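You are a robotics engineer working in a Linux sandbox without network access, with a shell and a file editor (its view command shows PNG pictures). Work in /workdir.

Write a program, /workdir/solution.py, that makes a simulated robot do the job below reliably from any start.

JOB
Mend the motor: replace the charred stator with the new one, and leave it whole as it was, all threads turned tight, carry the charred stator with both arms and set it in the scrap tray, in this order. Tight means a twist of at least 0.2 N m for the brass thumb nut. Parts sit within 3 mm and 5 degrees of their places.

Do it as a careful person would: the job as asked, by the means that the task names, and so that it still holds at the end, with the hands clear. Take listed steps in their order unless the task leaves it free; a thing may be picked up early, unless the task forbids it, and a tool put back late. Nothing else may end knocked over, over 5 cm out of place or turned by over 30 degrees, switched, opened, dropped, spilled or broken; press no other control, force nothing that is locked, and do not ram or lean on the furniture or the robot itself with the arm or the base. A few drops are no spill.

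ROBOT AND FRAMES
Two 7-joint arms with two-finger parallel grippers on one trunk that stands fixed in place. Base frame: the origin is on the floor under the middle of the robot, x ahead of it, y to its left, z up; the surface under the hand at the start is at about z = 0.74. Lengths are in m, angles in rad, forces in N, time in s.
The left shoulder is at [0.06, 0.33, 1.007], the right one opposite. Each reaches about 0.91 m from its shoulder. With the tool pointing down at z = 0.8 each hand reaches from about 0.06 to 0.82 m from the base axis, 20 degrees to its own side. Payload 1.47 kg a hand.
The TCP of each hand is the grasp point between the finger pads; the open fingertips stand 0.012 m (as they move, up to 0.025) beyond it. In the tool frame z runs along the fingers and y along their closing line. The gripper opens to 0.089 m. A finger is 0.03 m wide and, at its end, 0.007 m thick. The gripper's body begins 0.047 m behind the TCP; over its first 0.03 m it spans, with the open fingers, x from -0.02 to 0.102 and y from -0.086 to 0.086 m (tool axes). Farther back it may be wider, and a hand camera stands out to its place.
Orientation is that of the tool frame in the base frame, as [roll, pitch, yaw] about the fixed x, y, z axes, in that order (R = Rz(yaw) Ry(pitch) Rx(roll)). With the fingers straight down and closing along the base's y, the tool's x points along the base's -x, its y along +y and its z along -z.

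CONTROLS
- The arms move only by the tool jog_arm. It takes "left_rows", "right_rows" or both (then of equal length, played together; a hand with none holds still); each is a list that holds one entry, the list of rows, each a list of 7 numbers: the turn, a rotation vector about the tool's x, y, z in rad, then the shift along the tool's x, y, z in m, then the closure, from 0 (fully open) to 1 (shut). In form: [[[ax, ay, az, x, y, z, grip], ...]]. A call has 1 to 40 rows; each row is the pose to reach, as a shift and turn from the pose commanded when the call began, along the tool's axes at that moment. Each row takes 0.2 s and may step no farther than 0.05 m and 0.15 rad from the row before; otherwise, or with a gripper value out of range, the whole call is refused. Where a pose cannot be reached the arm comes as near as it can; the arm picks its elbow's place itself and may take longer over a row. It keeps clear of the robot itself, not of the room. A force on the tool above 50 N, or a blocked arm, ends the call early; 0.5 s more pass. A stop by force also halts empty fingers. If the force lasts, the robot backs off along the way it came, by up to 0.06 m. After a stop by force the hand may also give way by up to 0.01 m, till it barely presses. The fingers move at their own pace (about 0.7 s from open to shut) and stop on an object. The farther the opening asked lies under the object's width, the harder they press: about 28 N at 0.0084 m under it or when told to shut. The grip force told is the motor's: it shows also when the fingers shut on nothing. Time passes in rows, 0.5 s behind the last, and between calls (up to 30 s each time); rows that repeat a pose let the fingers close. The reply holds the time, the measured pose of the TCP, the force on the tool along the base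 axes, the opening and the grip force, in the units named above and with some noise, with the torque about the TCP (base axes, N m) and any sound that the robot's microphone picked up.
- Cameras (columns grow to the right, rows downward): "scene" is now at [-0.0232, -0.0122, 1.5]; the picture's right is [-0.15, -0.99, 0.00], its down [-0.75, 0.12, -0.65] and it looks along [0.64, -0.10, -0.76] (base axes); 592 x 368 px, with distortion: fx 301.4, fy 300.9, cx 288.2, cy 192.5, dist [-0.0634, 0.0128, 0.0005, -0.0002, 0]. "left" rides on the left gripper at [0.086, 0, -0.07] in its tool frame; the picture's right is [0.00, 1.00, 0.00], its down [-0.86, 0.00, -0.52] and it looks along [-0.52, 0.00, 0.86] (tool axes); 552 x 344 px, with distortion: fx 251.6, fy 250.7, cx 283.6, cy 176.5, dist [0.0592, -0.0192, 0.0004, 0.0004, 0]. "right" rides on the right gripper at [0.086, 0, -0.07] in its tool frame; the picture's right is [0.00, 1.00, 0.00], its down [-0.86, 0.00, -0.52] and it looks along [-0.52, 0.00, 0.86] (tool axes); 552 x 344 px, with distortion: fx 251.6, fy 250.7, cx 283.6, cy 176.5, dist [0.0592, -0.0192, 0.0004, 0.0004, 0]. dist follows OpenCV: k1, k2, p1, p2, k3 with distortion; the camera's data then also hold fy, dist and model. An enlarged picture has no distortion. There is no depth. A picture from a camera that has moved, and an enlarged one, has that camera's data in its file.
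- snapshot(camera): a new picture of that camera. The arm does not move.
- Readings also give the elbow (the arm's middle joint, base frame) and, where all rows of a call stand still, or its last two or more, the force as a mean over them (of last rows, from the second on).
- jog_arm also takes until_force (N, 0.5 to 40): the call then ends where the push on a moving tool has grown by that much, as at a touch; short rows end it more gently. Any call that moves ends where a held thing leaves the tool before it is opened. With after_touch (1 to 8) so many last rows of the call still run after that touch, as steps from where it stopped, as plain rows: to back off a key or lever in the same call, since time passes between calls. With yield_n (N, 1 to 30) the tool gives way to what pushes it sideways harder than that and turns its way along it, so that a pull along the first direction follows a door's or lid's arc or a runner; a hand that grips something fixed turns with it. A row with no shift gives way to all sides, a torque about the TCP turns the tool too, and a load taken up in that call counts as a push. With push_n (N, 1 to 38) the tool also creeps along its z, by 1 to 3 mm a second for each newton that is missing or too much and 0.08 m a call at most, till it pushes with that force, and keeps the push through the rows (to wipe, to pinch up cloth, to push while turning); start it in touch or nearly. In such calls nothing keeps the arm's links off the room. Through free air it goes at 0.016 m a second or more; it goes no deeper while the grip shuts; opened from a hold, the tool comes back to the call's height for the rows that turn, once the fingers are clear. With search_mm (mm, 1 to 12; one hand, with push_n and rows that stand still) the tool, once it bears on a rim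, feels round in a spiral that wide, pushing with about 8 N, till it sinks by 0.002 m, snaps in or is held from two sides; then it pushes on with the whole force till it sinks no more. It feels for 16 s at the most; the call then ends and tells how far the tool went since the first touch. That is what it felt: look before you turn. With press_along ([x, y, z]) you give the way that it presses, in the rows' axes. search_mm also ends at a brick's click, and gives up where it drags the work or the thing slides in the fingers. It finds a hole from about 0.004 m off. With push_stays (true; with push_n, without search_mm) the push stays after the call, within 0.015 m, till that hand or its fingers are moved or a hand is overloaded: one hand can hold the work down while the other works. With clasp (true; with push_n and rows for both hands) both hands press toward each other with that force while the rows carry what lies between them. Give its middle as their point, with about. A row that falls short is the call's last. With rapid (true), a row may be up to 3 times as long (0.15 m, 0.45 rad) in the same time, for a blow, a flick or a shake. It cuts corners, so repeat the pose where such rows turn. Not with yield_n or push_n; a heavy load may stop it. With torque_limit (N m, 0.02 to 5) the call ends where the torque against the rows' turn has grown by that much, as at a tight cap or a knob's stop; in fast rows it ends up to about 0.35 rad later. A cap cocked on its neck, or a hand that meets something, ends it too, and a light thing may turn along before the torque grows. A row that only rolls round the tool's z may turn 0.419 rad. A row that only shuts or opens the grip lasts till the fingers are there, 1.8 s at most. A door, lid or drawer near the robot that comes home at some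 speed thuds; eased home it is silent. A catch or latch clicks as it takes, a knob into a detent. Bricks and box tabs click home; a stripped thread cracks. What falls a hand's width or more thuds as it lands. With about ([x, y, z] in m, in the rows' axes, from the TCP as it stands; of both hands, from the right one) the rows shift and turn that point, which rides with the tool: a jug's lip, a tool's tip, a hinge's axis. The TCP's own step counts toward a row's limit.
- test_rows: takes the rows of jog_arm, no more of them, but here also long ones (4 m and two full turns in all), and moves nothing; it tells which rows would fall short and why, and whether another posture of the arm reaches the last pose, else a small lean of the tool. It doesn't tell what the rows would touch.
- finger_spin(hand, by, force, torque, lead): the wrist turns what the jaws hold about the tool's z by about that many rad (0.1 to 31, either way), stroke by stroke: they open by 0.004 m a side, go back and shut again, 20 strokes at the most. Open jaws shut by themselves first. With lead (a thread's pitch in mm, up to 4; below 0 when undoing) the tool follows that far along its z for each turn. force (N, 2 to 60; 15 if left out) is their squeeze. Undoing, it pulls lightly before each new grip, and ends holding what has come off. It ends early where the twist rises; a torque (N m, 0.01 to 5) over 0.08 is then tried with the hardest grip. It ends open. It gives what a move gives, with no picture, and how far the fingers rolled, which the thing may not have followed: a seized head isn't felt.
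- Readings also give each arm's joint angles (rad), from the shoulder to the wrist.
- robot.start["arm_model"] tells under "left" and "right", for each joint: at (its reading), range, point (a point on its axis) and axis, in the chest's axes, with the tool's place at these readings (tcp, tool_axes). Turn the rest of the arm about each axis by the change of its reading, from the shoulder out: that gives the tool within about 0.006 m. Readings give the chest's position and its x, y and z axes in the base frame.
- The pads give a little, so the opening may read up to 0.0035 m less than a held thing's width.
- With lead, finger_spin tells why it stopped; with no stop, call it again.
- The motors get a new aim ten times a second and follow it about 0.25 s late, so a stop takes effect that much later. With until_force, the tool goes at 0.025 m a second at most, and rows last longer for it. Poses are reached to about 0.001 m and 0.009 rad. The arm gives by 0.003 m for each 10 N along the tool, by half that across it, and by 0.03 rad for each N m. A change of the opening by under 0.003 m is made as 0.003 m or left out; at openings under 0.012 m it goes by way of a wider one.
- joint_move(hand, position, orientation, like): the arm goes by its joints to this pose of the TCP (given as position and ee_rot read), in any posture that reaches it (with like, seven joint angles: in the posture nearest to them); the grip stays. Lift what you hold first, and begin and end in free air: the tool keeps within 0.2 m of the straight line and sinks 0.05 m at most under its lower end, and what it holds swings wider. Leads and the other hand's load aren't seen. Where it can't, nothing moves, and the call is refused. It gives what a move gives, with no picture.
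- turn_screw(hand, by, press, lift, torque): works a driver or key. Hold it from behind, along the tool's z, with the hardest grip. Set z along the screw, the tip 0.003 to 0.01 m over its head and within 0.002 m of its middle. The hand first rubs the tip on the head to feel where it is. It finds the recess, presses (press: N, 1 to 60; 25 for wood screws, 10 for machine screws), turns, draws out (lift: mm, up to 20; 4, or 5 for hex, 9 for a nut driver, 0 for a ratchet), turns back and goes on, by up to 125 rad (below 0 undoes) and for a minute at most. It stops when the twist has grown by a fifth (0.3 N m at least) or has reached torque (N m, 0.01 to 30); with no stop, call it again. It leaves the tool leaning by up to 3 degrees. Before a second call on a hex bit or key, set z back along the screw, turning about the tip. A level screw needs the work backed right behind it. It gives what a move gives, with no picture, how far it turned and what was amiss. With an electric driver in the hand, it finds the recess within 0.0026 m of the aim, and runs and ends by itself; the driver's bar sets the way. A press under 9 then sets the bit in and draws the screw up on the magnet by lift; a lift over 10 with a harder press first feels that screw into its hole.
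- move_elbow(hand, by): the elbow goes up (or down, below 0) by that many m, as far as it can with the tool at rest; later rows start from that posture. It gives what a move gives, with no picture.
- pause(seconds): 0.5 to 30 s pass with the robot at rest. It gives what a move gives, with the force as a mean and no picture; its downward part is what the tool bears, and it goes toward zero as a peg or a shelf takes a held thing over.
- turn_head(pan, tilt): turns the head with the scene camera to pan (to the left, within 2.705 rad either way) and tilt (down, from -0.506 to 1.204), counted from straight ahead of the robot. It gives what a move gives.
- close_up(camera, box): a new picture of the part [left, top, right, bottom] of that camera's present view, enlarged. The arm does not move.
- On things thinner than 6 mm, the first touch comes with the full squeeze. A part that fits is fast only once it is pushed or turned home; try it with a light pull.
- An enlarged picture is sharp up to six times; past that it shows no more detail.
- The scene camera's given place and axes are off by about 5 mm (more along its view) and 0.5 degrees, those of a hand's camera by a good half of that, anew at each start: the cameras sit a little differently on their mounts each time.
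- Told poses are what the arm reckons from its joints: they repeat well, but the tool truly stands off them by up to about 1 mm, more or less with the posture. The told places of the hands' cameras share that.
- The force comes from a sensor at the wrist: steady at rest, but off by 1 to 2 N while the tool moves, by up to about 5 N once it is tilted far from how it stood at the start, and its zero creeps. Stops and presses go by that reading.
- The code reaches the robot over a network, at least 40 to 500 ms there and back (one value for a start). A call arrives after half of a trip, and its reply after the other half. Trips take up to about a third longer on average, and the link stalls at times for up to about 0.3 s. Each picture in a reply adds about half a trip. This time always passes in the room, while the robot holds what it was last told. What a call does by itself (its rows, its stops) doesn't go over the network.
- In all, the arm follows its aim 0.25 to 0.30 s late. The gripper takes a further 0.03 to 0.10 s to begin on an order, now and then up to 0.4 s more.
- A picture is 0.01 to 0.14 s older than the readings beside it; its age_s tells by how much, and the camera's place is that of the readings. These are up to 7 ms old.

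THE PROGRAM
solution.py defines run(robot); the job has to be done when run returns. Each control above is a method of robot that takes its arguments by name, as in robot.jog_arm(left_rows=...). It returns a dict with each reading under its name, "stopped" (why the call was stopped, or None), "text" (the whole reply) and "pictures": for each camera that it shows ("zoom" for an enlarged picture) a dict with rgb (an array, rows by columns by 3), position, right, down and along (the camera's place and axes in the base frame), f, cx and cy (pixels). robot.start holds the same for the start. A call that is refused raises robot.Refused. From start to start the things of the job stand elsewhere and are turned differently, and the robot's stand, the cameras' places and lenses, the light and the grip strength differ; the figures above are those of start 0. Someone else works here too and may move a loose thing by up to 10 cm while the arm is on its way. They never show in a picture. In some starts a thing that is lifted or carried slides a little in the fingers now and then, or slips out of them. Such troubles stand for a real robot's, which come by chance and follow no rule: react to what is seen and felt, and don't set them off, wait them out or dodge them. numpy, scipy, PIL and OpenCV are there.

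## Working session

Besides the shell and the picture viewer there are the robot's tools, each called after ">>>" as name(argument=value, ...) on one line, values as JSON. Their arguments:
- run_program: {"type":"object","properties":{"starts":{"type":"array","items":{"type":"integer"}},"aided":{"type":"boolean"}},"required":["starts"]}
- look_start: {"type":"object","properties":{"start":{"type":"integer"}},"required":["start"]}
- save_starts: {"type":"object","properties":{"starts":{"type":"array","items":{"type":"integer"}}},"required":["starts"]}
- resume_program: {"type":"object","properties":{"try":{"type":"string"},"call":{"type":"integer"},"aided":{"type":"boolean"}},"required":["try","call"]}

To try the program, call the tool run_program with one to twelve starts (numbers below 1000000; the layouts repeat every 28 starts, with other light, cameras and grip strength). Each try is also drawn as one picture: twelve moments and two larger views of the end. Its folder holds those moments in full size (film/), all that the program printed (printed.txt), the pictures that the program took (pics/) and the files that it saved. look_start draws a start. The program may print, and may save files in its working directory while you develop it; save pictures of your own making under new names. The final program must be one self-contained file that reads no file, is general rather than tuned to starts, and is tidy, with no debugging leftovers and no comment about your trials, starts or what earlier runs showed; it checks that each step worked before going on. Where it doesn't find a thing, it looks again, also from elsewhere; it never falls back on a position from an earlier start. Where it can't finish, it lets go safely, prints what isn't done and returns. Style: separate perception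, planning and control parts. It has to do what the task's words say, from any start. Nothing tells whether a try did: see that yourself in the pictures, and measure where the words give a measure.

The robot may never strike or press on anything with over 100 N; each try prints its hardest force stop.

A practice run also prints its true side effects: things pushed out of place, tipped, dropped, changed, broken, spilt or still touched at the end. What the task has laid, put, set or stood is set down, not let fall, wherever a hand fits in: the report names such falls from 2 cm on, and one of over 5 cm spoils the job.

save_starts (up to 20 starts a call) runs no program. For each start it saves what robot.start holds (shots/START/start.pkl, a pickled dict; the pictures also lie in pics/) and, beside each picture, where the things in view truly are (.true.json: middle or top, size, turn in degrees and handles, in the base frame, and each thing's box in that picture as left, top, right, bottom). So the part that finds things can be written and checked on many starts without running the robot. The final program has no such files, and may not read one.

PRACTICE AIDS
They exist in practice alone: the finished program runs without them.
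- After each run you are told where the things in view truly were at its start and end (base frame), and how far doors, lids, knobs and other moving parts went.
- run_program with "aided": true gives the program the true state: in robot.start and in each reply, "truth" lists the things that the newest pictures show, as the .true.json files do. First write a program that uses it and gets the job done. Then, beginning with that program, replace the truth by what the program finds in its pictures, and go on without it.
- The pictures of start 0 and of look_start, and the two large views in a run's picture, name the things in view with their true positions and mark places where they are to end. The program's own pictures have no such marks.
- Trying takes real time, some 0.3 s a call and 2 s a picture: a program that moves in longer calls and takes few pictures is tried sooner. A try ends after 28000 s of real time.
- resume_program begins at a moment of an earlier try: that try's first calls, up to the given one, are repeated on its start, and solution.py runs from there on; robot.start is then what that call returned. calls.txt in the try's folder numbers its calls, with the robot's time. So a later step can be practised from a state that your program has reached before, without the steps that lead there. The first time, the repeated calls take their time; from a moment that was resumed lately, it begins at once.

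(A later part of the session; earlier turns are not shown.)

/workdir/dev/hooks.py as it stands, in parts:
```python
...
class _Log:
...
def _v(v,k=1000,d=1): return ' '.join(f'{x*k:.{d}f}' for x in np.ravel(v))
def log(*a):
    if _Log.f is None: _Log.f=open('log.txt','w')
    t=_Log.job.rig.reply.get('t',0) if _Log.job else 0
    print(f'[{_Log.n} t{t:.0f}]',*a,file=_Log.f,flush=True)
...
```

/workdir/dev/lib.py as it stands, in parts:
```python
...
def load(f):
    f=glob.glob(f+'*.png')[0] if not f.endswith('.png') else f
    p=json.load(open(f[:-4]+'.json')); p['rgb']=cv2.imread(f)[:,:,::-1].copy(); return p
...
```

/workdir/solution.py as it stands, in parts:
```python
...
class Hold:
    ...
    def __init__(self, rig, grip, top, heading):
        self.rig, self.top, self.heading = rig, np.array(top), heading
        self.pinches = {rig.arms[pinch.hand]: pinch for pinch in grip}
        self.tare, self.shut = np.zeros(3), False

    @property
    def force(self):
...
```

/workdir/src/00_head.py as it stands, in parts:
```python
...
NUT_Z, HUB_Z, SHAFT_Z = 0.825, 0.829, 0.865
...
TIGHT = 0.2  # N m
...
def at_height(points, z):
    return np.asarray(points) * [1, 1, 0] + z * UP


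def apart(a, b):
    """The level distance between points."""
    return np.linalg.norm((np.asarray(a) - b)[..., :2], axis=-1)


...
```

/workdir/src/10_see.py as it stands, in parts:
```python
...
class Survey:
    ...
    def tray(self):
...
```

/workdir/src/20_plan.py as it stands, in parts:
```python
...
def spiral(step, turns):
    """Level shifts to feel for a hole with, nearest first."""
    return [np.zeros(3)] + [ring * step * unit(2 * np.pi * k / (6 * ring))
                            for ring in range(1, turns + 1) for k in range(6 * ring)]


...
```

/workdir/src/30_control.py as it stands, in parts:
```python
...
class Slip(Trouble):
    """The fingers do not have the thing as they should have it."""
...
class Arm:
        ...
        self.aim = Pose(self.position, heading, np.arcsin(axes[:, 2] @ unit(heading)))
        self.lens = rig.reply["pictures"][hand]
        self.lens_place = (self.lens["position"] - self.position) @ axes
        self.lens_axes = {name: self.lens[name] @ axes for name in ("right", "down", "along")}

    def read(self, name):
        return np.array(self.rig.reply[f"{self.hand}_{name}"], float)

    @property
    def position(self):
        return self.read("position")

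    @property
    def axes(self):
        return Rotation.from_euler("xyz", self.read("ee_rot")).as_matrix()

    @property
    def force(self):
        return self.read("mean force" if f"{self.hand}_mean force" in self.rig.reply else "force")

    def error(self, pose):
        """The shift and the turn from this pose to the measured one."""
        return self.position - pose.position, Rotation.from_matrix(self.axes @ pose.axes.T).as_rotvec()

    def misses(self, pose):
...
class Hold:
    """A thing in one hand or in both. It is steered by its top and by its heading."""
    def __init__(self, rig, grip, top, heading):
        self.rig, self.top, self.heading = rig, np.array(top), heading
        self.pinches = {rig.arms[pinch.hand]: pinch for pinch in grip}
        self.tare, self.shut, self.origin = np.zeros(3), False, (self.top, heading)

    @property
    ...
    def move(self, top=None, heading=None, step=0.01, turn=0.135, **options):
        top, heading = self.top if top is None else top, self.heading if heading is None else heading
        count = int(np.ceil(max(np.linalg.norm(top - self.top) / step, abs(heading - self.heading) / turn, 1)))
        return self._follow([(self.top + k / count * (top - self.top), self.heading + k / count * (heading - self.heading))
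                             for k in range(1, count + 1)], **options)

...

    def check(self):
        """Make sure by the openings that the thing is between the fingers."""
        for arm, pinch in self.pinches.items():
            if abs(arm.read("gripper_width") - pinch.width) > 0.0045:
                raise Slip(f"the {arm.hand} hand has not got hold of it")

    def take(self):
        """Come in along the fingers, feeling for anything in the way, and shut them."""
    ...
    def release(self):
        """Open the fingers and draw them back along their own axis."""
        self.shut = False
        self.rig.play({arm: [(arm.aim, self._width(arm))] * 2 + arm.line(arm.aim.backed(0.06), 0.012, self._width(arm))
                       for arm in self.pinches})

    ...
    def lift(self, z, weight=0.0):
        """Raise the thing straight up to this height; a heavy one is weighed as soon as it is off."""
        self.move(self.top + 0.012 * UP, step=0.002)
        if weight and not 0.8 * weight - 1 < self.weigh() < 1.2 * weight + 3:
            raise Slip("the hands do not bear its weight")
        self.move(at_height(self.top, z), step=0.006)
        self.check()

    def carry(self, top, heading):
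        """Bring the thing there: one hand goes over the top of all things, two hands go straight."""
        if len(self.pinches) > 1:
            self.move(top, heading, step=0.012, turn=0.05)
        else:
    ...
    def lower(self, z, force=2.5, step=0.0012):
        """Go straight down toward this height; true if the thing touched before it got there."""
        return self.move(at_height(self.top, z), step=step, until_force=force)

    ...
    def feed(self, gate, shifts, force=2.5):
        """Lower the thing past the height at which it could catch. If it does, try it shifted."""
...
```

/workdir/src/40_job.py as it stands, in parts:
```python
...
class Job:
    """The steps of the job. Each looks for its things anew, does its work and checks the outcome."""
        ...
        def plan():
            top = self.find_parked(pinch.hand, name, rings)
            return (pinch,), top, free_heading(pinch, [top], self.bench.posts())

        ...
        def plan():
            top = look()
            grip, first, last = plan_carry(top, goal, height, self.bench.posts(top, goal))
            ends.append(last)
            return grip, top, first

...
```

```bash
cd /workdir && cat src/40_job.py
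```

```text
# ------------------------------------------------------------------------------------------------
# The job
# ------------------------------------------------------------------------------------------------

class Job:
    """The steps of the job. Each looks for its things anew, does its work and checks the outcome."""

    def __init__(self, robot):
        self.rig, self.bench, self.hold = Rig(robot), None, None
        self.tray_shift, self.block = np.zeros(3), None

    def steps(self):
        return ([("find the things", self.survey), ("make room", self.make_room)]
                + [(f"take off nut {k + 1}", lambda k=k: self.take_off_nut(k)) for k in range(3)]
                + [("take off the cover", self.take_off_cover), ("take off the bearing", self.take_off_bearing),
                   ("take out the charred stator", self.take_out_stator), ("fit the new stator", self.fit_stator),
                   ("fit the bearing", self.fit_bearing), ("fit the cover", self.fit_cover)]
                + [(f"fit and tighten nut {k + 1}", lambda k=k: self.fit_nut(k)) for k in range(3)]
                + [("set the charred stator in the tray", self.scrap), ("put things back", self.put_back)])

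    # Looking

    def stereo(self, arm, rings, guess, span):
        """The thing's place from two enlarged views from above, or None."""
        rays, target = [], guess
        for aside in (-0.04, 0.04):
            arm.travel(look_pose(arm.hand, target, aside=aside), OPEN)
            view = arm.view(guess, span + max(ring[0] for ring in rings) + 0.003)
            guess = find_rings(view, rings, guess, span)
            if guess is None:
                return None
            rays.append((view.position, guess))
        place = at_height(np.mean([point for _, point in rays], 0), crossing(rays)[2])
        return place if abs(place[2] - target[2]) < 0.025 else None

    def find(self, hand, rings, guess, rough=None, others=(), near=True):
        """The thing's place. If it is not near the guess, wider views search for its rough shape."""
        arm = self.rig.use(hand)
        place = self.stereo(arm, rings, guess, 0.014) if near else None
        for rise, aside in ((0.04, 0.0), (0.06, 0.07), (0.06, -0.07)):
            if place is None:
                arm.travel(look_pose(hand, guess, rise, aside), OPEN)
                seen = find_rings(arm.view(), rough or rings, guess, 0.125, others)
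                place = None if seen is None else self.stereo(arm, rings, seen, 0.014)
        if place is None:
            raise Trouble("a part is nowhere to be seen")
        return place

    def find_motor(self, hand, empty=False):
        """The top of the motor's shaft, or of its rim if it is empty."""
        bench = self.bench
        rings, rough, z = (HOUSING, HOUSING, RIM_Z) if empty else (SHAFT_END, MOTOR, SHAFT_Z)
        place = self.find(hand, rings, at_height(bench.motor, z), rough)
        if apart(place, bench.motor) > 0.006:
            arm = self.rig.arms[hand]
            arm.travel(look_pose(hand, place))
            nuts = not any(name in bench.parked for name in range(3))
            bench.yaw += wrap(find_triad(arm.view(), NUT if nuts else STUD, at_height(place, NUT_Z if nuts else STUD_Z))
                              - bench.yaw, THIRD)
        bench.motor = at_height(place, SHAFT_Z)
        return place

    def find_on_circle(self, hand, rings, index, z):
        """The top of a nut or stud of the motor."""
        for _ in range(3):
            guess = triad(self.bench.motor, self.bench.yaw, z)[index]
            place = self.stereo(self.rig.use(hand), rings, guess, 0.007)
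            if place is not None and abs(place[2] - z) < 0.004:
                return at_height(place, z)
            self.find_motor(hand)
        raise Trouble("a stud is not where it should be")

    def find_stator(self, name, near=True):
        """The top of a stator that stands on the table, on its block or in the tray."""
        guess = self.bench.stators[name]
        place = self.find(nearer_hand(guess), SHAFT_END, guess, STATOR, [self.bench.motor], near)
        z = min((guess[2], STAND_Z), key=lambda height: abs(place[2] - height))
        self.bench.stators[name] = at_height(place, z)
        return self.bench.stators[name]

    def find_parked(self, hand, name, rings):
        guess = self.bench.parked[name]
        others = [top for other, top in self.bench.parked.items() if other != name]
        others += triad(self.bench.motor, self.bench.yaw, NUT_Z)
        self.bench.parked[name] = at_height(self.find(hand, rings, guess, others=others), guess[2])
        return self.bench.parked[name]

    def find_tray(self):
        arm, guess = self.rig.use("left"), self.bench.tray
        for aside in (0.0, 0.0, 0.06, -0.06, 0.0):
            arm.travel(look_pose("left", guess.middle, 0.06, aside), OPEN)
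            tray = find_tray(arm.view(), guess, 0.125, 0.5)
            if tray is not None and apart(tray.middle, guess.middle) < 0.02:
                self.bench.tray = tray
                return tray
            guess = tray or guess
        raise Trouble("the tray is nowhere to be seen")

    # Handling

    def take(self, plan):
        """Take hold of a thing. The plan looks for it and gives the grip, its top and the heading."""
        for last in (False, False, True):
            self.hold = Hold(self.rig, *plan())
            try:
                self.hold.take()
                return self.hold
            except Slip:
                self.release()
                if last:
                    raise

    def release(self):
        hold, self.hold = self.hold, None
        hold.release()

    def put(self, top, heading):
        """Carry what is held to a place, set it down there and let go."""
        self.hold.carry(at_height(top, self.hold.top[2]) if len(self.hold.pinches) > 1 else top + 0.045 * UP, heading)
        self.hold.set_down(top[2])
        self.release()

    def park(self, name, pinch, height, rings):
        """Set the small part that is held on a free spot."""
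        spot = self.bench.plan_park(pinch, height)
        self.put(spot, free_heading(pinch, [spot], self.bench.posts()))
        self.bench.parked[name] = spot
        self.find_parked(pinch.hand, name, rings)

    def take_parked(self, name, pinch, rings):
        def plan():
            top = self.find_parked(pinch.hand, name, rings)
            return (pinch,), top, free_heading(pinch, [top], self.bench.posts())

        return self.take(plan)

    def move_stator(self, look, goal, height):
        """Lift a stator with both hands and bring it over the goal at this height."""
        ends = []

        def plan():
            top = look()
            grip, first, last = plan_carry(top, goal, height, self.bench.posts(top, goal))
            ends.append(last)
            return grip, top, first

        hold = self.take(plan)
        hold.lift(height, STATOR_WEIGHT)
        hold.carry(at_height(goal, height), ends[-1])
        return hold

    def slide_tray(self, shift, order, slack):
        """Slide the tray by its near wall and by its left wall, each square to that wall."""
        goal = self.bench.tray.middle + shift
        for axis in 2 * order:
            tray = self.bench.tray
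            way = (goal - tray.middle) @ tray.axes[axis] * tray.axes[axis]
            if np.linalg.norm(way) > slack:
                wall = at_height(tray.middle + (TRAY_HALF - TRAY_WALL / 2) * tray.axes[axis] * (2 * axis - 1), TRAY_RIM_Z)
                heading = tray.yaw + (1 - axis) * np.pi / 2
                pinch = leaning(WALL_PINCH, [wall, wall + way], [heading])
                self.take(lambda: ((pinch,), wall, heading)).move(wall + way, step=0.004)
                self.release()
                self.tray_shift = self.tray_shift + self.find_tray().middle - tray.middle
        if apart(self.bench.tray.middle, goal) > 2 * slack:
            raise Trouble("the tray does not slide to its place")

    # The steps

    def survey(self):
        """Find the things with the head's camera, then true the hands' cameras on the motor."""
        self.rig.withdraw(*SIDE)
        for pan, tilt in ((-0.08, 0.86), (0.15, 0.8), (-0.3, 0.8), (0.0, 1.0)):
            self.rig.reply = self.rig.robot.turn_head(pan=pan, tilt=tilt)
            survey = Survey(View(self.rig.picture("scene")))
            motor, tray = survey.motor(), survey.tray()
            stator = None if motor is None or tray is None else survey.stator([motor, tray.middle])
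            if stator is not None:
                break
        else:
            raise Trouble("the motor, the new stator and the tray are not all to be seen")
        self.bench = Bench(at_height(motor, SHAFT_Z), at_height(stator, STAND_Z + BLOCK_LIFT), tray, survey.front_edge(motor))
        self.true_camera("right", near=False)
        self.find_stator("new", near=False)
        self.true_camera("left")
        self.find_tray()

    def true_camera(self, hand, near=True):
        arm, bench = self.rig.use(hand), self.bench
        for rolls in ((0.0, 1.4, 0.7, -0.7, -1.4), (0.3, 1.0, 1.7, -0.4, -1.1, -1.8)):
            shaft = self.find(hand, SHAFT_END, bench.motor, MOTOR, near=near)
            arm.travel(look_pose(hand, shaft))
            yaw = find_triad(arm.view(), NUT, at_height(shaft, NUT_Z))
            pictures = []
            for roll in rolls:
                arm.travel(calibration_pose(hand, shaft, roll))
                pictures.append(self.rig.picture(hand))
            fit = fit_mount(pictures, at_height(shaft, SHAFT_Z), yaw)
            if fit is not None:
                arm.mount, bench.motor, bench.yaw = fit
                bench.front = bench.motor[0] - bench.depth
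                return
        raise Trouble("the motor's nuts are not all to be seen")

    def make_room(self):
        """Bring the tray in reach of both hands, and keep spots free for the two stators."""
        legs, self.bench.kept["charred"] = self.bench.plan_tray()
        self.slide_tray(legs @ self.bench.tray.axes, (0, 1), 0.006)
        self.bench.kept["new"] = self.bench.plan_stage()

    def take_off_nut(self, index):
        pinch, first, last = plan_strokes(triad(self.bench.motor, self.bench.yaw, NUT_Z)[index])
        hold = self.take(lambda: ((pinch,), self.find_on_circle(pinch.hand, NUT, index, NUT_Z), first))
        for turned in np.arange(last - first, 2 * THREAD_TURN, last - first):
            hold.stroke(last, NUT_Z + LEAD * min(turned, THREAD_TURN))
            if turned > THREAD_TURN - 2 and hold.comes_free():
                break
            hold.regrip(first, hold.top[2])
        else:
            raise Trouble("the nut does not come off")
        self.bench.note_stud(hold.top)
        hold.move(at_height(hold.top, STUD_Z + NUT_HEIGHT + 0.008), step=0.003)
        self.park(index, pinch, NUT_HEIGHT, NUT)

    def cover_pinch(self):
        return leaning(COVER_PINCH, [at_height(p, COVER_OFF_Z) for p in (self.bench.motor, self.bench.tray.middle)])

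    def take_off_cover(self):
        """The empty tray serves as the cover's resting place."""
        self.find_tray()

        def plan():
            hub = at_height(self.find_motor("left"), HUB_Z)
            return (self.cover_pinch(),), hub, bearing("left", hub)

        self.take(plan).lift(COVER_OFF_Z, COVER_WEIGHT)
        rest = at_height(self.bench.tray.middle, TRAY_FLOOR_Z + COVER_HEIGHT)
        self.put(rest, bearing("left", rest))
        self.bench.cover = rest

    def bearing_pinch(self):
        pinch = replace(BEARING_PINCH, hand=nearer_hand(self.bench.motor))
        return leaning(pinch, [at_height(self.bench.motor, BEARING_OFF_Z)])

    def take_off_bearing(self):
        pinch = self.bearing_pinch()

        def plan():
            top = at_height(self.find_motor(pinch.hand), BEARING_Z)
            return (pinch,), top, bearing(pinch.hand, top)

        self.take(plan).lift(BEARING_OFF_Z)
        self.park("bearing", pinch, BEARING_HEIGHT, BEARING)

    def take_out_stator(self):
        spot = self.bench.kept["charred"]
        hold = self.move_stator(lambda: at_height(self.find_motor("right"), SHAFT_Z), spot, OVER_MOTOR_Z)
        hold.set_down(STAND_Z)
        self.release()
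        self.bench.stators["charred"] = spot

    def stage_stator(self):
        """The new stator's place. One hand cannot lift it, so where the left one does not reach it,
        the right one first draws it nearer, block and all."""
        for _ in range(4):
            top = self.find_stator("new")
            spot = self.bench.plan_stage()
            if spot is top:
                return top
            ahead = bearing("right", top)
            heading = ahead + wrap(direction(top, spot) + np.pi / 2 - ahead, np.pi)
            hold = self.take(lambda: ((leaning(SHAFT_PINCH, [top, spot], [heading]),), self.find_stator("new"), heading))
            self.block = top if self.block is None else self.block
            hold.move(hold.top + 0.005 * UP, step=0.002)
            hold.move(spot + 0.005 * UP + 0.004 * unit(direction(top, spot)), step=0.004)
            hold.move(spot, step=0.002)
            self.release()
            self.bench.stators["new"] = self.bench.kept["new"] = spot
        raise Trouble("the new stator cannot be brought in reach of both hands")

    def fit_stator(self):
        seat = at_height(self.find_motor("right", empty=True), SHAFT_Z)
        hold = self.move_stator(self.stage_stator, seat, OVER_MOTOR_Z)
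        self.bench.kept["new"] = self.bench.stators.pop("new")
        hold.feed(SHAFT_Z + 0.026, spiral(0.002, 2), 3.0)
        hold.feed(SHAFT_Z + 0.016, spiral(0.0012, 3), 3.0)
        hold.feed(SHAFT_Z + 0.0075, spiral(0.001, 1), 4.0)
        hold.lower(SHAFT_Z - 0.005, 4.0)
        self.release()
        if abs(self.find_motor("right")[2] - SHAFT_Z) > 0.004:
            raise Trouble("the new stator is not seated")

    def fit_bearing(self):
        pinch = self.bearing_pinch()
        shaft = self.find_motor(pinch.hand)
        hold = self.take_parked("bearing", pinch, BEARING)
        hold.carry(at_height(shaft, BEARING_OFF_Z), bearing(pinch.hand, shaft))
        hold.feed(SHAFT_Z + BEARING_HEIGHT, spiral(0.0009, 3), 2.0)
        hold.feed(BEARING_Z + 0.0075, spiral(0.0007, 2), 4.0)
        hold.lower(BEARING_Z - 0.004, 4.0)
        self.release()
        del self.bench.parked["bearing"]

    def align_cover(self, shaft):
        """See how the cover sits in the hand; bring its middle over the shaft, its holes over the studs."""
        hold, yaw = self.hold, self.bench.yaw
        view, error = self.rig.arms["left"].view(), hold.error
        hub = find_rings(view, COVER, hold.top + error, 0.008)
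        if hub is not None:
            flange = hub + (FLANGE_Z - HUB_Z) * UP
            yaw += wrap(find_triad(view, HOLE, flange) - yaw, THIRD)
            yaw = triad_yaw(flange, yaw, [find_rings(view, HOLE, hole, 0.003) for hole in triad(flange, yaw, flange[2])])
        if hub is None or yaw is None or abs(yaw - self.bench.yaw) > 0.3:
            raise Slip("the cover does not sit in the hand as it should")
        hold.move(hold.top + at_height(shaft - hub + 0.4 * error, 0.0), hold.heading + self.bench.yaw - yaw)

    def fit_cover(self):
        arm, bench = self.rig.use("left"), self.bench
        shaft = self.find_motor("left")
        arm.travel(look_pose("left", shaft))
        studs = [find_rings(arm.view(stud, 0.012), STUD, stud, 0.005) for stud in triad(shaft, bench.yaw, STUD_Z)]
        yaw = triad_yaw(shaft, bench.yaw, studs)
        bench.yaw = bench.yaw if yaw is None else yaw
        ahead, holes = bearing("left", shaft), []

        def plan():
            hub = at_height(self.find("left", COVER, bench.cover), bench.cover[2])
            holes.append(find_triad(arm.view(), HOLE, hub + (FLANGE_Z - HUB_Z) * UP))
            there = bearing("left", hub)
            return (self.cover_pinch(),), hub, there + wrap(ahead + holes[-1] - bench.yaw - there, THIRD)

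        hold = self.take(plan)
        hold.lift(TRAY_RIM_Z + COVER_HEIGHT + 0.01, COVER_WEIGHT)
        hold.carry(at_height(shaft, COVER_OFF_Z), ahead)
        self.align_cover(shaft)
        hold.feed(SHAFT_Z + HUB_Z - BEARING_Z, spiral(0.0013, 2))
        gate = HUB_Z + STUD_Z - RIM_Z
        for shift in spiral(0.0008, 1):
            hold.creep(gate + 0.005, 4.0)
            self.align_cover(shaft + shift)
            if not (hold.creep(gate + 0.002, stages=(0.0,)) or hold.lower(gate - 0.005)):
                break
            hold.move(at_height(hold.top, max(hold.top[2], gate) + 0.008), step=0.003)
        else:
            raise Slip("the cover does not go over the studs")
        hold.feed(HUB_Z + 0.0075, spiral(0.0008, 2), 4.0)
        hold.lower(HUB_Z - 0.004, 4.0)
        self.release()
        if abs(self.find("left", COVER, at_height(shaft, HUB_Z))[2] - HUB_Z) > 0.004:
            raise Trouble("the cover is not seated")

    def fit_nut(self, index):
        pinch, last, first = plan_strokes(triad(self.bench.motor, self.bench.yaw, NUT_Z)[index])
        middle = (first + last) / 2
        stud = self.find_on_circle(pinch.hand, STUD, index, STUD_Z)
        hold = self.take_parked(index, pinch, NUT)
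        hold.carry(at_height(stud, STUD_Z + NUT_HEIGHT + 0.008), min(first, middle + 0.85))
        hold.feed(STUD_Z + NUT_HEIGHT, spiral(0.0011, 3), 2.0)
        hold.lower(NUT_Z + 0.003)
        del self.bench.parked[index]
        turned, caught = 0.0, False
        hold.stroke(max(last, middle - 0.85), hold.top[2] - 0.0012)
        for _ in range(int(2.5 * THREAD_TURN / (first - last))):
            hold.regrip(first, NUT_Z + LEAD * max(THREAD_TURN - turned, 0))
            turned += first - last
            hold.stroke(last, NUT_Z + LEAD * max(THREAD_TURN - turned, 0))
            if not caught and turned > 8:
                caught = not hold.comes_free()
                if not caught:
                    hold.lower(NUT_Z + 0.003, 4.0)
                    turned = 0.0
            if turned > THREAD_TURN + 1:
                break
        twist = 0.0
        for _ in range(6):
            for _ in range(2):
                hold.regrip(min(first, middle + 0.85), NUT_Z)
                hold.stroke(max(last, middle - 0.85), NUT_Z, rapid=True)
            hold.regrip(middle + 0.5, NUT_Z)
            twist = max(twist, hold.twist(middle - 0.5))
            if twist > 1.2 * TIGHT:
                break
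        self.bench.note_stud(hold.top)
        self.release()
        if twist < TIGHT:
            print(f"Nut {index + 1} took no more than {twist:.2f} N m.")

    def scrap(self):
        self.find_tray()
        legs, _ = self.bench.plan_tray()
        self.slide_tray(legs @ self.bench.tray.axes, (0, 1), 0.006)
        place = scrap_place(self.bench.tray)
        hold = self.move_stator(lambda: at_height(self.find_stator("charred"), STAND_Z), place, OVER_TRAY_Z)
        hold.set_down(SCRAP_Z)
        self.release()
        self.bench.stators["charred"] = place
        if self.find_tray().distance(self.find_stator("charred")) > 0:
            raise Trouble("the charred stator is not in the tray")

    def put_back(self):
        """Slide the tray and the block back to where they stood, and clear the hands."""
        if np.linalg.norm(self.tray_shift) > FREE_SHIFT:
            self.slide_tray(-self.tray_shift, (1, 0), 0.018)
        if self.block is not None:
            self.push_block(at_height(self.bench.kept["new"], BLOCK_Z), at_height(self.block, BLOCK_Z))
        self.rig.withdraw(*SIDE)

    def push_block(self, block, home):
        """Push the round block with two parted fingers, between which it finds its own way."""
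        arm = self.rig.use("right")
        for _ in range(4):
            if apart(block, home) < FREE_SHIFT:
                return
            block = at_height(self.find("right", BLOCK, block), BLOCK_Z)
            heading = direction(block, home)
            start, end = [Pose(at_height(place - back * unit(heading), TABLE_Z + 0.033), heading)
                          for place, back in ((block, 0.062), (home, 0.048))]
            arm.travel(start.backed(0.04), 0.06)
            if not self.rig.play({arm: arm.line(start, 0.005)}, until_force=4):
                self.rig.play({arm: arm.line(end, 0.005)}, until_force=10)
                block = home
            self.rig.play({arm: arm.line(arm.aim.shifted(0.04 * UP - 0.01 * unit(heading)), 0.01)})
            block = self.find("right", BLOCK, block)
        raise Trouble("the block does not slide back")

    def let_go(self):
        """Set down what is held on whatever lies under it, and clear the hands."""
        if self.hold is not None:
            if self.hold.shut:
                try:
                    self.hold.lower(self.hold.top[2] - 0.2, 3.0, 0.002)
                except Trouble:
                    pass
            self.release()
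        self.rig.withdraw(*SIDE)


def run(robot):
    job = Job(robot)
    steps = job.steps()
    for index, (name, step) in enumerate(steps):
        try:
            step()
        except (Trouble, robot.Refused) as trouble:
            print(f"Could not {name}: {trouble}.")
            print("Not done: " + ", ".join(name for name, _ in steps[index:]) + ".")
            try:
                job.let_go()
            except (Trouble, robot.Refused) as trouble:
                print(f"Could not clear the hands: {trouble}.")
            return
    print("The motor is mended and the charred stator is in the scrap tray.")
```

```bash
cd /workdir && cat dev/hooks.py mk.sh dev/lg.sh; ls runs | tail -20; nproc
```

```text
# ---- development hooks (not part of the final program) ----
import time, traceback, sys, pickle
class _Log:
    f=None; n=0; job=None; truth={}
def _v(v,k=1000,d=1): return ' '.join(f'{x*k:.{d}f}' for x in np.ravel(v))
def log(*a):
    if _Log.f is None: _Log.f=open('log.txt','w')
    t=_Log.job.rig.reply.get('t',0) if _Log.job else 0
    print(f'[{_Log.n} t{t:.0f}]',*a,file=_Log.f,flush=True)
def _J(): return ' / '.join(_v(a.read('joint angles'),1,1) for a in _Log.job.rig.arms.values()) if _Log.job else ''
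class _Robot:
    def __init__(s,r): s._r=r; s.start=r.start; s.Refused=r.Refused
    def __getattr__(s,name):
        fn=getattr(s._r,name)
        def call(**kw):
            out=fn(**kw); _Log.n+=1
            if out.get('truth') and out.get('pictures'): _Log.truth=out['truth']
            if out.get('sound'): log('SOUND',out['sound'])
            if out.get('stopped') and 'asked' not in out['stopped']: log('STOP',out['stopped'])
            odd=[l for l in out.get('text','').split('\n') if 'short' in l or 'out of reach' in l]
            if odd and name=='jog_arm': log('SHORT',[l[:6]+l[l.find(': row'):][:110] for l in odd],' / '.join(_v(out[h+'_joint angles'],1,1) for h in SIDE))
            if name in ('move_elbow','joint_move'): log(name,kw['hand'][0],_v(out[kw['hand']+'_joint angles'],1,1),'at',_v(out[kw['hand']+'_position'],1000,0),f"dt {out['t']-_Log.job.rig.reply['t']:.1f}")
            return out
        return call
def _near(p):
    T=[t for t in _Log.truth if 'centre' in t or 'top' in t]
    if not T or p is None: return ''
    t=min(T,key=lambda t:apart(t.get('centre',t.get('top')),p)); c=t.get('centre',t.get('top'))
    return f"~{t['name'][:9]} d {_v((np.array(p)-c)[:2])} z{c[2]} yaw {t.get('yaw')} tilt {t.get('tilt')}"
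def _state(h):
    return f'top {_v(h.top)} h {h.heading:.2f} F {_v(h.force,1)} '+' '.join(f"{a.hand[0]}: e {_v(a.position-a.aim.position)} F {_v(a.force,1)} w {a.read('gripper_width')*1000:.1f} g {a.read('grip_force'):.0f}" for a in h.pinches)
def _wrap(cls,name,after):
    fn=getattr(cls,name)
    def w(self,*a,**k):
        try: out=fn(self,*a,**k)
        except Trouble as e:
            log(name,'RAISED',repr(e),_state(self) if cls is Hold else ''); raise
        msg=after(self,out,*a,**k)
        if msg: log(name,msg)
        return out
    setattr(cls,name,w)
_KN={v:k for k,v in list(globals().items()) if isinstance(v,tuple) and k in 'SHAFT_END NUT STUD HOLE BEARING COVER HOUSING STATOR MOTOR BLOCK'.split()}
_rs=ring_scores; _SC=[]
def ring_scores(view,rings,grid,step):
    s=_rs(view,rings,grid,step); _SC.append(f'{_KN.get(rings,"?")[:3].lower()}{s.max():.2f}'); return s
def _sc():
    s=' '.join(_SC[-8:]); _SC.clear(); return s
_wrap(Job,'stereo',lambda s,o,arm,rings,guess,span:f"{arm.hand[0]} {_KN.get(rings)} {'None' if o is None else _v(o)+' off '+_v(o-guess)} {_near(o)} | {_sc()}")
_wrap(Job,'find_tray',lambda s,o:f'{_v(o.middle)} {np.degrees(o.yaw):.1f} {_near(o.middle)}')
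_wrap(Job,'true_camera',lambda s,o,hand,**k:f'{hand} mount {_v(s.rig.arms[hand].mount)} motor {_v(s.bench.motor)} yaw {s.bench.yaw:.4f} depth {s.bench.depth:.3f} {_near(s.bench.motor)} | {_sc()}')
_wrap(Hold,'take',lambda s,o:_state(s)+' tare '+_v(s.tare,1)+' lean '+_v([p.lean for p in s.pinches.values()],1,2)+' J '+' / '.join(_v(a.read('joint angles'),1,1) for a in s.pinches))
_wrap(Hold,'lower',lambda s,o,z,*a,**k:f'{z*1000:.1f} {o} '+_state(s))
for _n in ('lift','carry','weigh','twist','comes_free'): _wrap(Hold,_n,lambda s,o,*a,**k:f"{'' if o is None else np.round(float(o),3)} "+_state(s))
_wrap(Hold,'stroke',lambda s,o,*a,**k:s.shut and _state(s)+' M '+_v(next(iter(s.pinches)).read('moment')[2],1,2))
_ty=triad_yaw
def triad_yaw(centre,guess,points):
    o=_ty(centre,guess,points); log('triad',_v(centre),f'{guess:.4f}',o,[None if p is None else f'{wrap(direction(centre,p)-guess,THIRD):.4f} r{apart(p,centre)*1000:.1f}' for p in points],_sc()); return o
_init=Job.__init__; _steps=Job.steps
def _i(self,robot): _init(self,robot); _Log.job=self
Job.__init__=_i
def _s(self):
    def mk(n,f):
        def g():
            log('=====',n)
            f()
            if self.bench: pickle.dump((_Log.n,{k:(v.middle,v.yaw) if isinstance(v,Tray) else v for k,v in vars(self.bench).items()},{h:a.mount for h,a in self.rig.arms.items()},self.tray_shift,self.block),open(f'state_{_Log.n}.pkl','wb'))
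        return n,g
    S=_steps(self)
    return [mk(*x) for x in (globals()['ONLY'](self,S) if 'ONLY' in globals() else S)]
Job.steps=_s
_run=run
def run(robot):
    try: _run(_Robot(robot))
    except Exception as e: log(traceback.format_exc()); print('EXC',repr(e)[:100])
    log('END')
#!/bin/bash
cd /workdir; if [ "$1" = final ]; then cat src/*.py > solution.py; else cat src/*.py dev/hooks.py "$@" > solution.py; fi; python3 -m py_compile solution.py && python3 -m pyflakes solution.py 2>/dev/null | head; wc -l solution.py
#!/bin/bash
# lg.sh run_dir from to [width]
sed -n "/$2/,/$3/p" runs/$1/log.txt | sed -e 's/ tilt 0//; s/ tilt None//; s/ tare.*lean/ lean/; s/ J .*//; s/ top / /; s/\([lr]\): e \([^F]*\)F [^w]*w/\1:e \2w/g' | cut -c1-${4:-130}
020_start0
020_start10
020_start3
020_start7
021_start0
021_start10
021_start14
021_start3
021_start5
021_start7
022_start0
022_start10
022_start14
022_start3
022_start5
022_start7
023_start14
024_start14
025_start14
026_start14
2
```

```bash
cd /workdir && python3 - <<'EOF'
import re
p='src/30_control.py'; s=open(p).read()
s=s.replace('''    def check(self):
        """Make sure by the openings that the thing is between the fingers."""
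        for arm, pinch in self.pinches.items():
            if abs(arm.read("gripper_width") - pinch.width) > 0.0045:
                raise Slip(f"the {arm.hand} hand has not got hold of it")
''','''    @property
    def firm(self):
        """Whether the openings say that the thing is between the fingers."""
        return all(abs(arm.read("gripper_width") - pinch.width) < 0.0045 for arm, pinch in self.pinches.items())

    def check(self):
        if not self.firm:
            raise Slip("the fingers have not got hold of it")
''')
s=s.replace('''        self.move(at_height(self.top, z), step=0.006)
        self.check()

    def carry(self, top, heading):
        """Bring the thing there: one hand goes over the top of all things, two hands go straight."""
''','''        self.move(at_height(self.top, z), step=0.006)
        self.check()

    def carry(self, top, heading):
        """Bring the thing there: one hand goes over the top of all things, two hands go straight."""
        self.clear_z = top[2]
''')
s=s.replace('''        self.tare, self.shut, self.origin = np.zeros(3), False, (self.top, heading)
''','''        self.tare, self.shut = np.zeros(3), False
        self.origin, self.clear_z = (self.top, heading), None  # where it was taken; how high it was carried
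''')
open(p,'w').write(s)

p='src/40_job.py'; s=open(p).read()
s=s.replace('''        self.tray_shift, self.block = np.zeros(3), None
''','''        self.tray_shift, self.block, self.doubts = np.zeros(3), None, []
''')
s=s.replace('''    # Looking
''','''    def attempt(self, step):
        """Run a step; where a thing slips, clear the hands and begin the step again."""
        for last in (False, False, False, True):
            try:
                return step()
            except Slip as slip:
                if last:
                    raise
                print(f"Trying again, as {slip}.")
                self.give_back()

    # Looking
''')
s=s.replace('''        for last in (False, False, True):
            self.hold = Hold(self.rig, *plan())
            try:
                self.hold.take()
                return self.hold
            except Slip:
                self.release()
                if last:
                    raise
''','''        self.hold = Hold(self.rig, *plan())
        self.hold.take()
        return self.hold
''')
s=s.replace('''    def park(self, name''','''    def give_back(self):
        """Set what is still held back where it was taken from."""
        hold = self.hold
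        if hold is None:
            return
        top, heading = hold.origin
        if hold.shut and hold.firm:
            if hold.clear_z is not None:
                hold.move(at_height(hold.top, hold.clear_z), step=0.004)
                hold.carry(at_height(top, hold.clear_z), heading)
            hold.lower(top[2] + 0.015, 3.0, 0.004) or hold.lower(top[2] - 0.005, 3.0)
        self.release()

    def park(self, name''')
s=s.replace('''        if twist < TIGHT:
            print(f"Nut {index + 1} took no more than {twist:.2f} N m.")
''','''        if twist < TIGHT:
            self.doubts.append(f"nut {index + 1} took a twist of no more than {twist:.2f} N m")
''')
s=s.replace('''            step()
        except (Trouble, robot.Refused) as trouble:''','''            job.attempt(step)
        except (Trouble, robot.Refused) as trouble:''')
s=s.replace('''    print("The motor is mended and the charred stator is in the scrap tray.")''','''    if job.doubts:
        print("Not done as it should be: " + "; ".join(job.doubts) + ".")
    else:
        print("The motor is mended and the charred stator is in the scrap tray.")''')
s=s.replace('''        self.bench.kept["new"] = self.bench.stators.pop("new")
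        hold.feed(SHAFT_Z + 0.026, spiral(0.002, 2), 3.0)
        hold.feed(SHAFT_Z + 0.016, spiral(0.0012, 3), 3.0)
        hold.feed(SHAFT_Z + 0.0075, spiral(0.001, 1), 4.0)
        hold.lower(SHAFT_Z - 0.005, 4.0)
        self.release()
''','''        hold.feed(SHAFT_Z + 0.026, spiral(0.002, 2), 3.0)
        hold.feed(SHAFT_Z + 0.016, spiral(0.0012, 3), 3.0)
        hold.feed(SHAFT_Z + 0.0075, spiral(0.001, 1), 4.0)
        hold.lower(SHAFT_Z - 0.005, 4.0)
        self.release()
        self.bench.kept["new"] = self.bench.stators.pop("new")
''')
open(p,'w').write(s)

p='dev/hooks.py'; s=open(p).read()
s=s.replace('''            if out.get('truth') and out.get('pictures'): _Log.truth=out['truth']
''','''            if out.get('truth'):
                if out.get('pictures'): _Log.truth=out['truth']
                for t in out['truth']:
                    c=t.get('centre',t.get('top'))
                    if c is None: continue
                    o=_Log.last.get(t['name']); _Log.last[t['name']]=np.array(c)
                    h=_Log.job.hold if _Log.job else None
                    if o is not None and np.linalg.norm(o-c)>0.008 and not (h is not None and h.shut and apart(h.top,c)<0.3 and apart(h.origin[0],o)<0.02):
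                        log('JUMP',name,t['name'][:14],_v(o,1000,0),'->',_v(c,1000,0),'tilt',t.get('tilt'))
''')
s=s.replace("f=None; n=0; job=None; truth={}","f=None; n=0; job=None; truth={}; last={}")
open(p,'w').write(s)
EOF
./mk.sh; grep -n "truth" -r runs/022_start3/printed.txt | head -3; python3 - <<'EOF'
import pickle,glob,json
f=sorted(glob.glob('/workdir/shots/*/pics/*scene*.true.json'))[:1] or sorted(glob.glob('/workdir/shots/*/*scene*.true.json'))[:1]
print(f); d=json.load(open(f[0]))
for t in (d if isinstance(d,list) else d.get('things',d)): print({k:v for k,v in t.items() if k not in ('box','handles')})
EOF
```

```text
1641 solution.py
['/workdir/shots/0/pics/000_scene.true.json']
{'name': 'new stator', 'centre': [0.578, -0.356, 0.814], 'size': [0.152, 0.152, 0.12], 'yaw': -82.0, 'tilt': 0, 'foot_top_z': [0.754, 0.874]}
{'name': 'maroon top cover', 'centre': [0.605, -0.08, 0.811], 'size': [0.196, 0.196, 0.036], 'yaw': -90.0, 'tilt': 0, 'foot_top_z': [0.793, 0.829]}
{'name': 'brass thumb nut', 'centre': [0.693, -0.08, 0.811], 'size': [0.025, 0.024, 0.028], 'yaw': -90.0, 'tilt': 0, 'foot_top_z': [0.797, 0.825]}
{'name': 'brass thumb nut', 'centre': [0.561, -0.004, 0.811], 'size': [0.025, 0.024, 0.028], 'yaw': -90.0, 'tilt': 0, 'foot_top_z': [0.797, 0.825]}
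{'name': 'brass thumb nut', 'centre': [0.561, -0.156, 0.811], 'size': [0.025, 0.024, 0.028], 'yaw': -90.0, 'tilt': 0, 'foot_top_z': [0.797, 0.825]}
{'name': 'charred stator', 'centre': [0.605, -0.08, 0.805], 'size': [0.152, 0.152, 0.12], 'yaw': -90.0, 'tilt': 0, 'foot_top_z': [0.745, 0.865]}
{'name': 'scrap', 'top': [0.59, 0.205, 0.744], 'size': [0.214, 0.214], 'yaw': -94.0}
{'name': 'scrap tray', 'centre': [0.59, 0.205, 0.757], 'size': [0.22, 0.22, 0.035], 'yaw': -94.0, 'tilt': 0, 'foot_top_z': [0.74, 0.775]}
{'name': 'maroon motor housing', 'centre': [0.605, -0.08, 0.775], 'size': [0.196, 0.196, 0.071], 'yaw': -90.0, 'tilt': 0, 'foot_top_z': [0.74, 0.811]}
{'name': 'round stator block', 'centre': [0.578, -0.356, 0.755], 'size': [0.09, 0.086, 0.03], 'yaw': -82.0, 'tilt': 0, 'foot_top_z': [0.74, 0.77]}
```

```bash
cd /workdir && python3 - <<'EOF'
p='dev/hooks.py'; s=open(p).read()
a=s.index("                for t in out['truth']:"); b=s.index("            if out.get('sound')")
s=s[:a]+'''                h=_Log.job.hold if _Log.job else None
                for t in out['truth']:
                    c=t.get('centre')
                    if c is None or (h is not None and h.shut and apart(h.top,c)<0.02 and abs(h.top[2]-t['foot_top_z'][1])<0.02): continue
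                    L=_Log.last.setdefault(t['name'],[]); c=np.array(c)
                    if L and min(np.linalg.norm(o-c) for o in L)>0.006:
                        log('JUMP',name,t['name'][:16],_v(min(L,key=lambda o:np.linalg.norm(o-c)),1000,0),'->',_v(c,1000,0),'tilt',t.get('tilt')) if 'nut' not in t['name'] or _Log.n>3 else 0
                        if 'nut' not in t['name']: L.clear()
                        L.append(c)
                    elif not L: L.append(c)
'''+s[b:]
open(p,'w').write(s)
EOF
./mk.sh
```

```text
1644 solution.py
```

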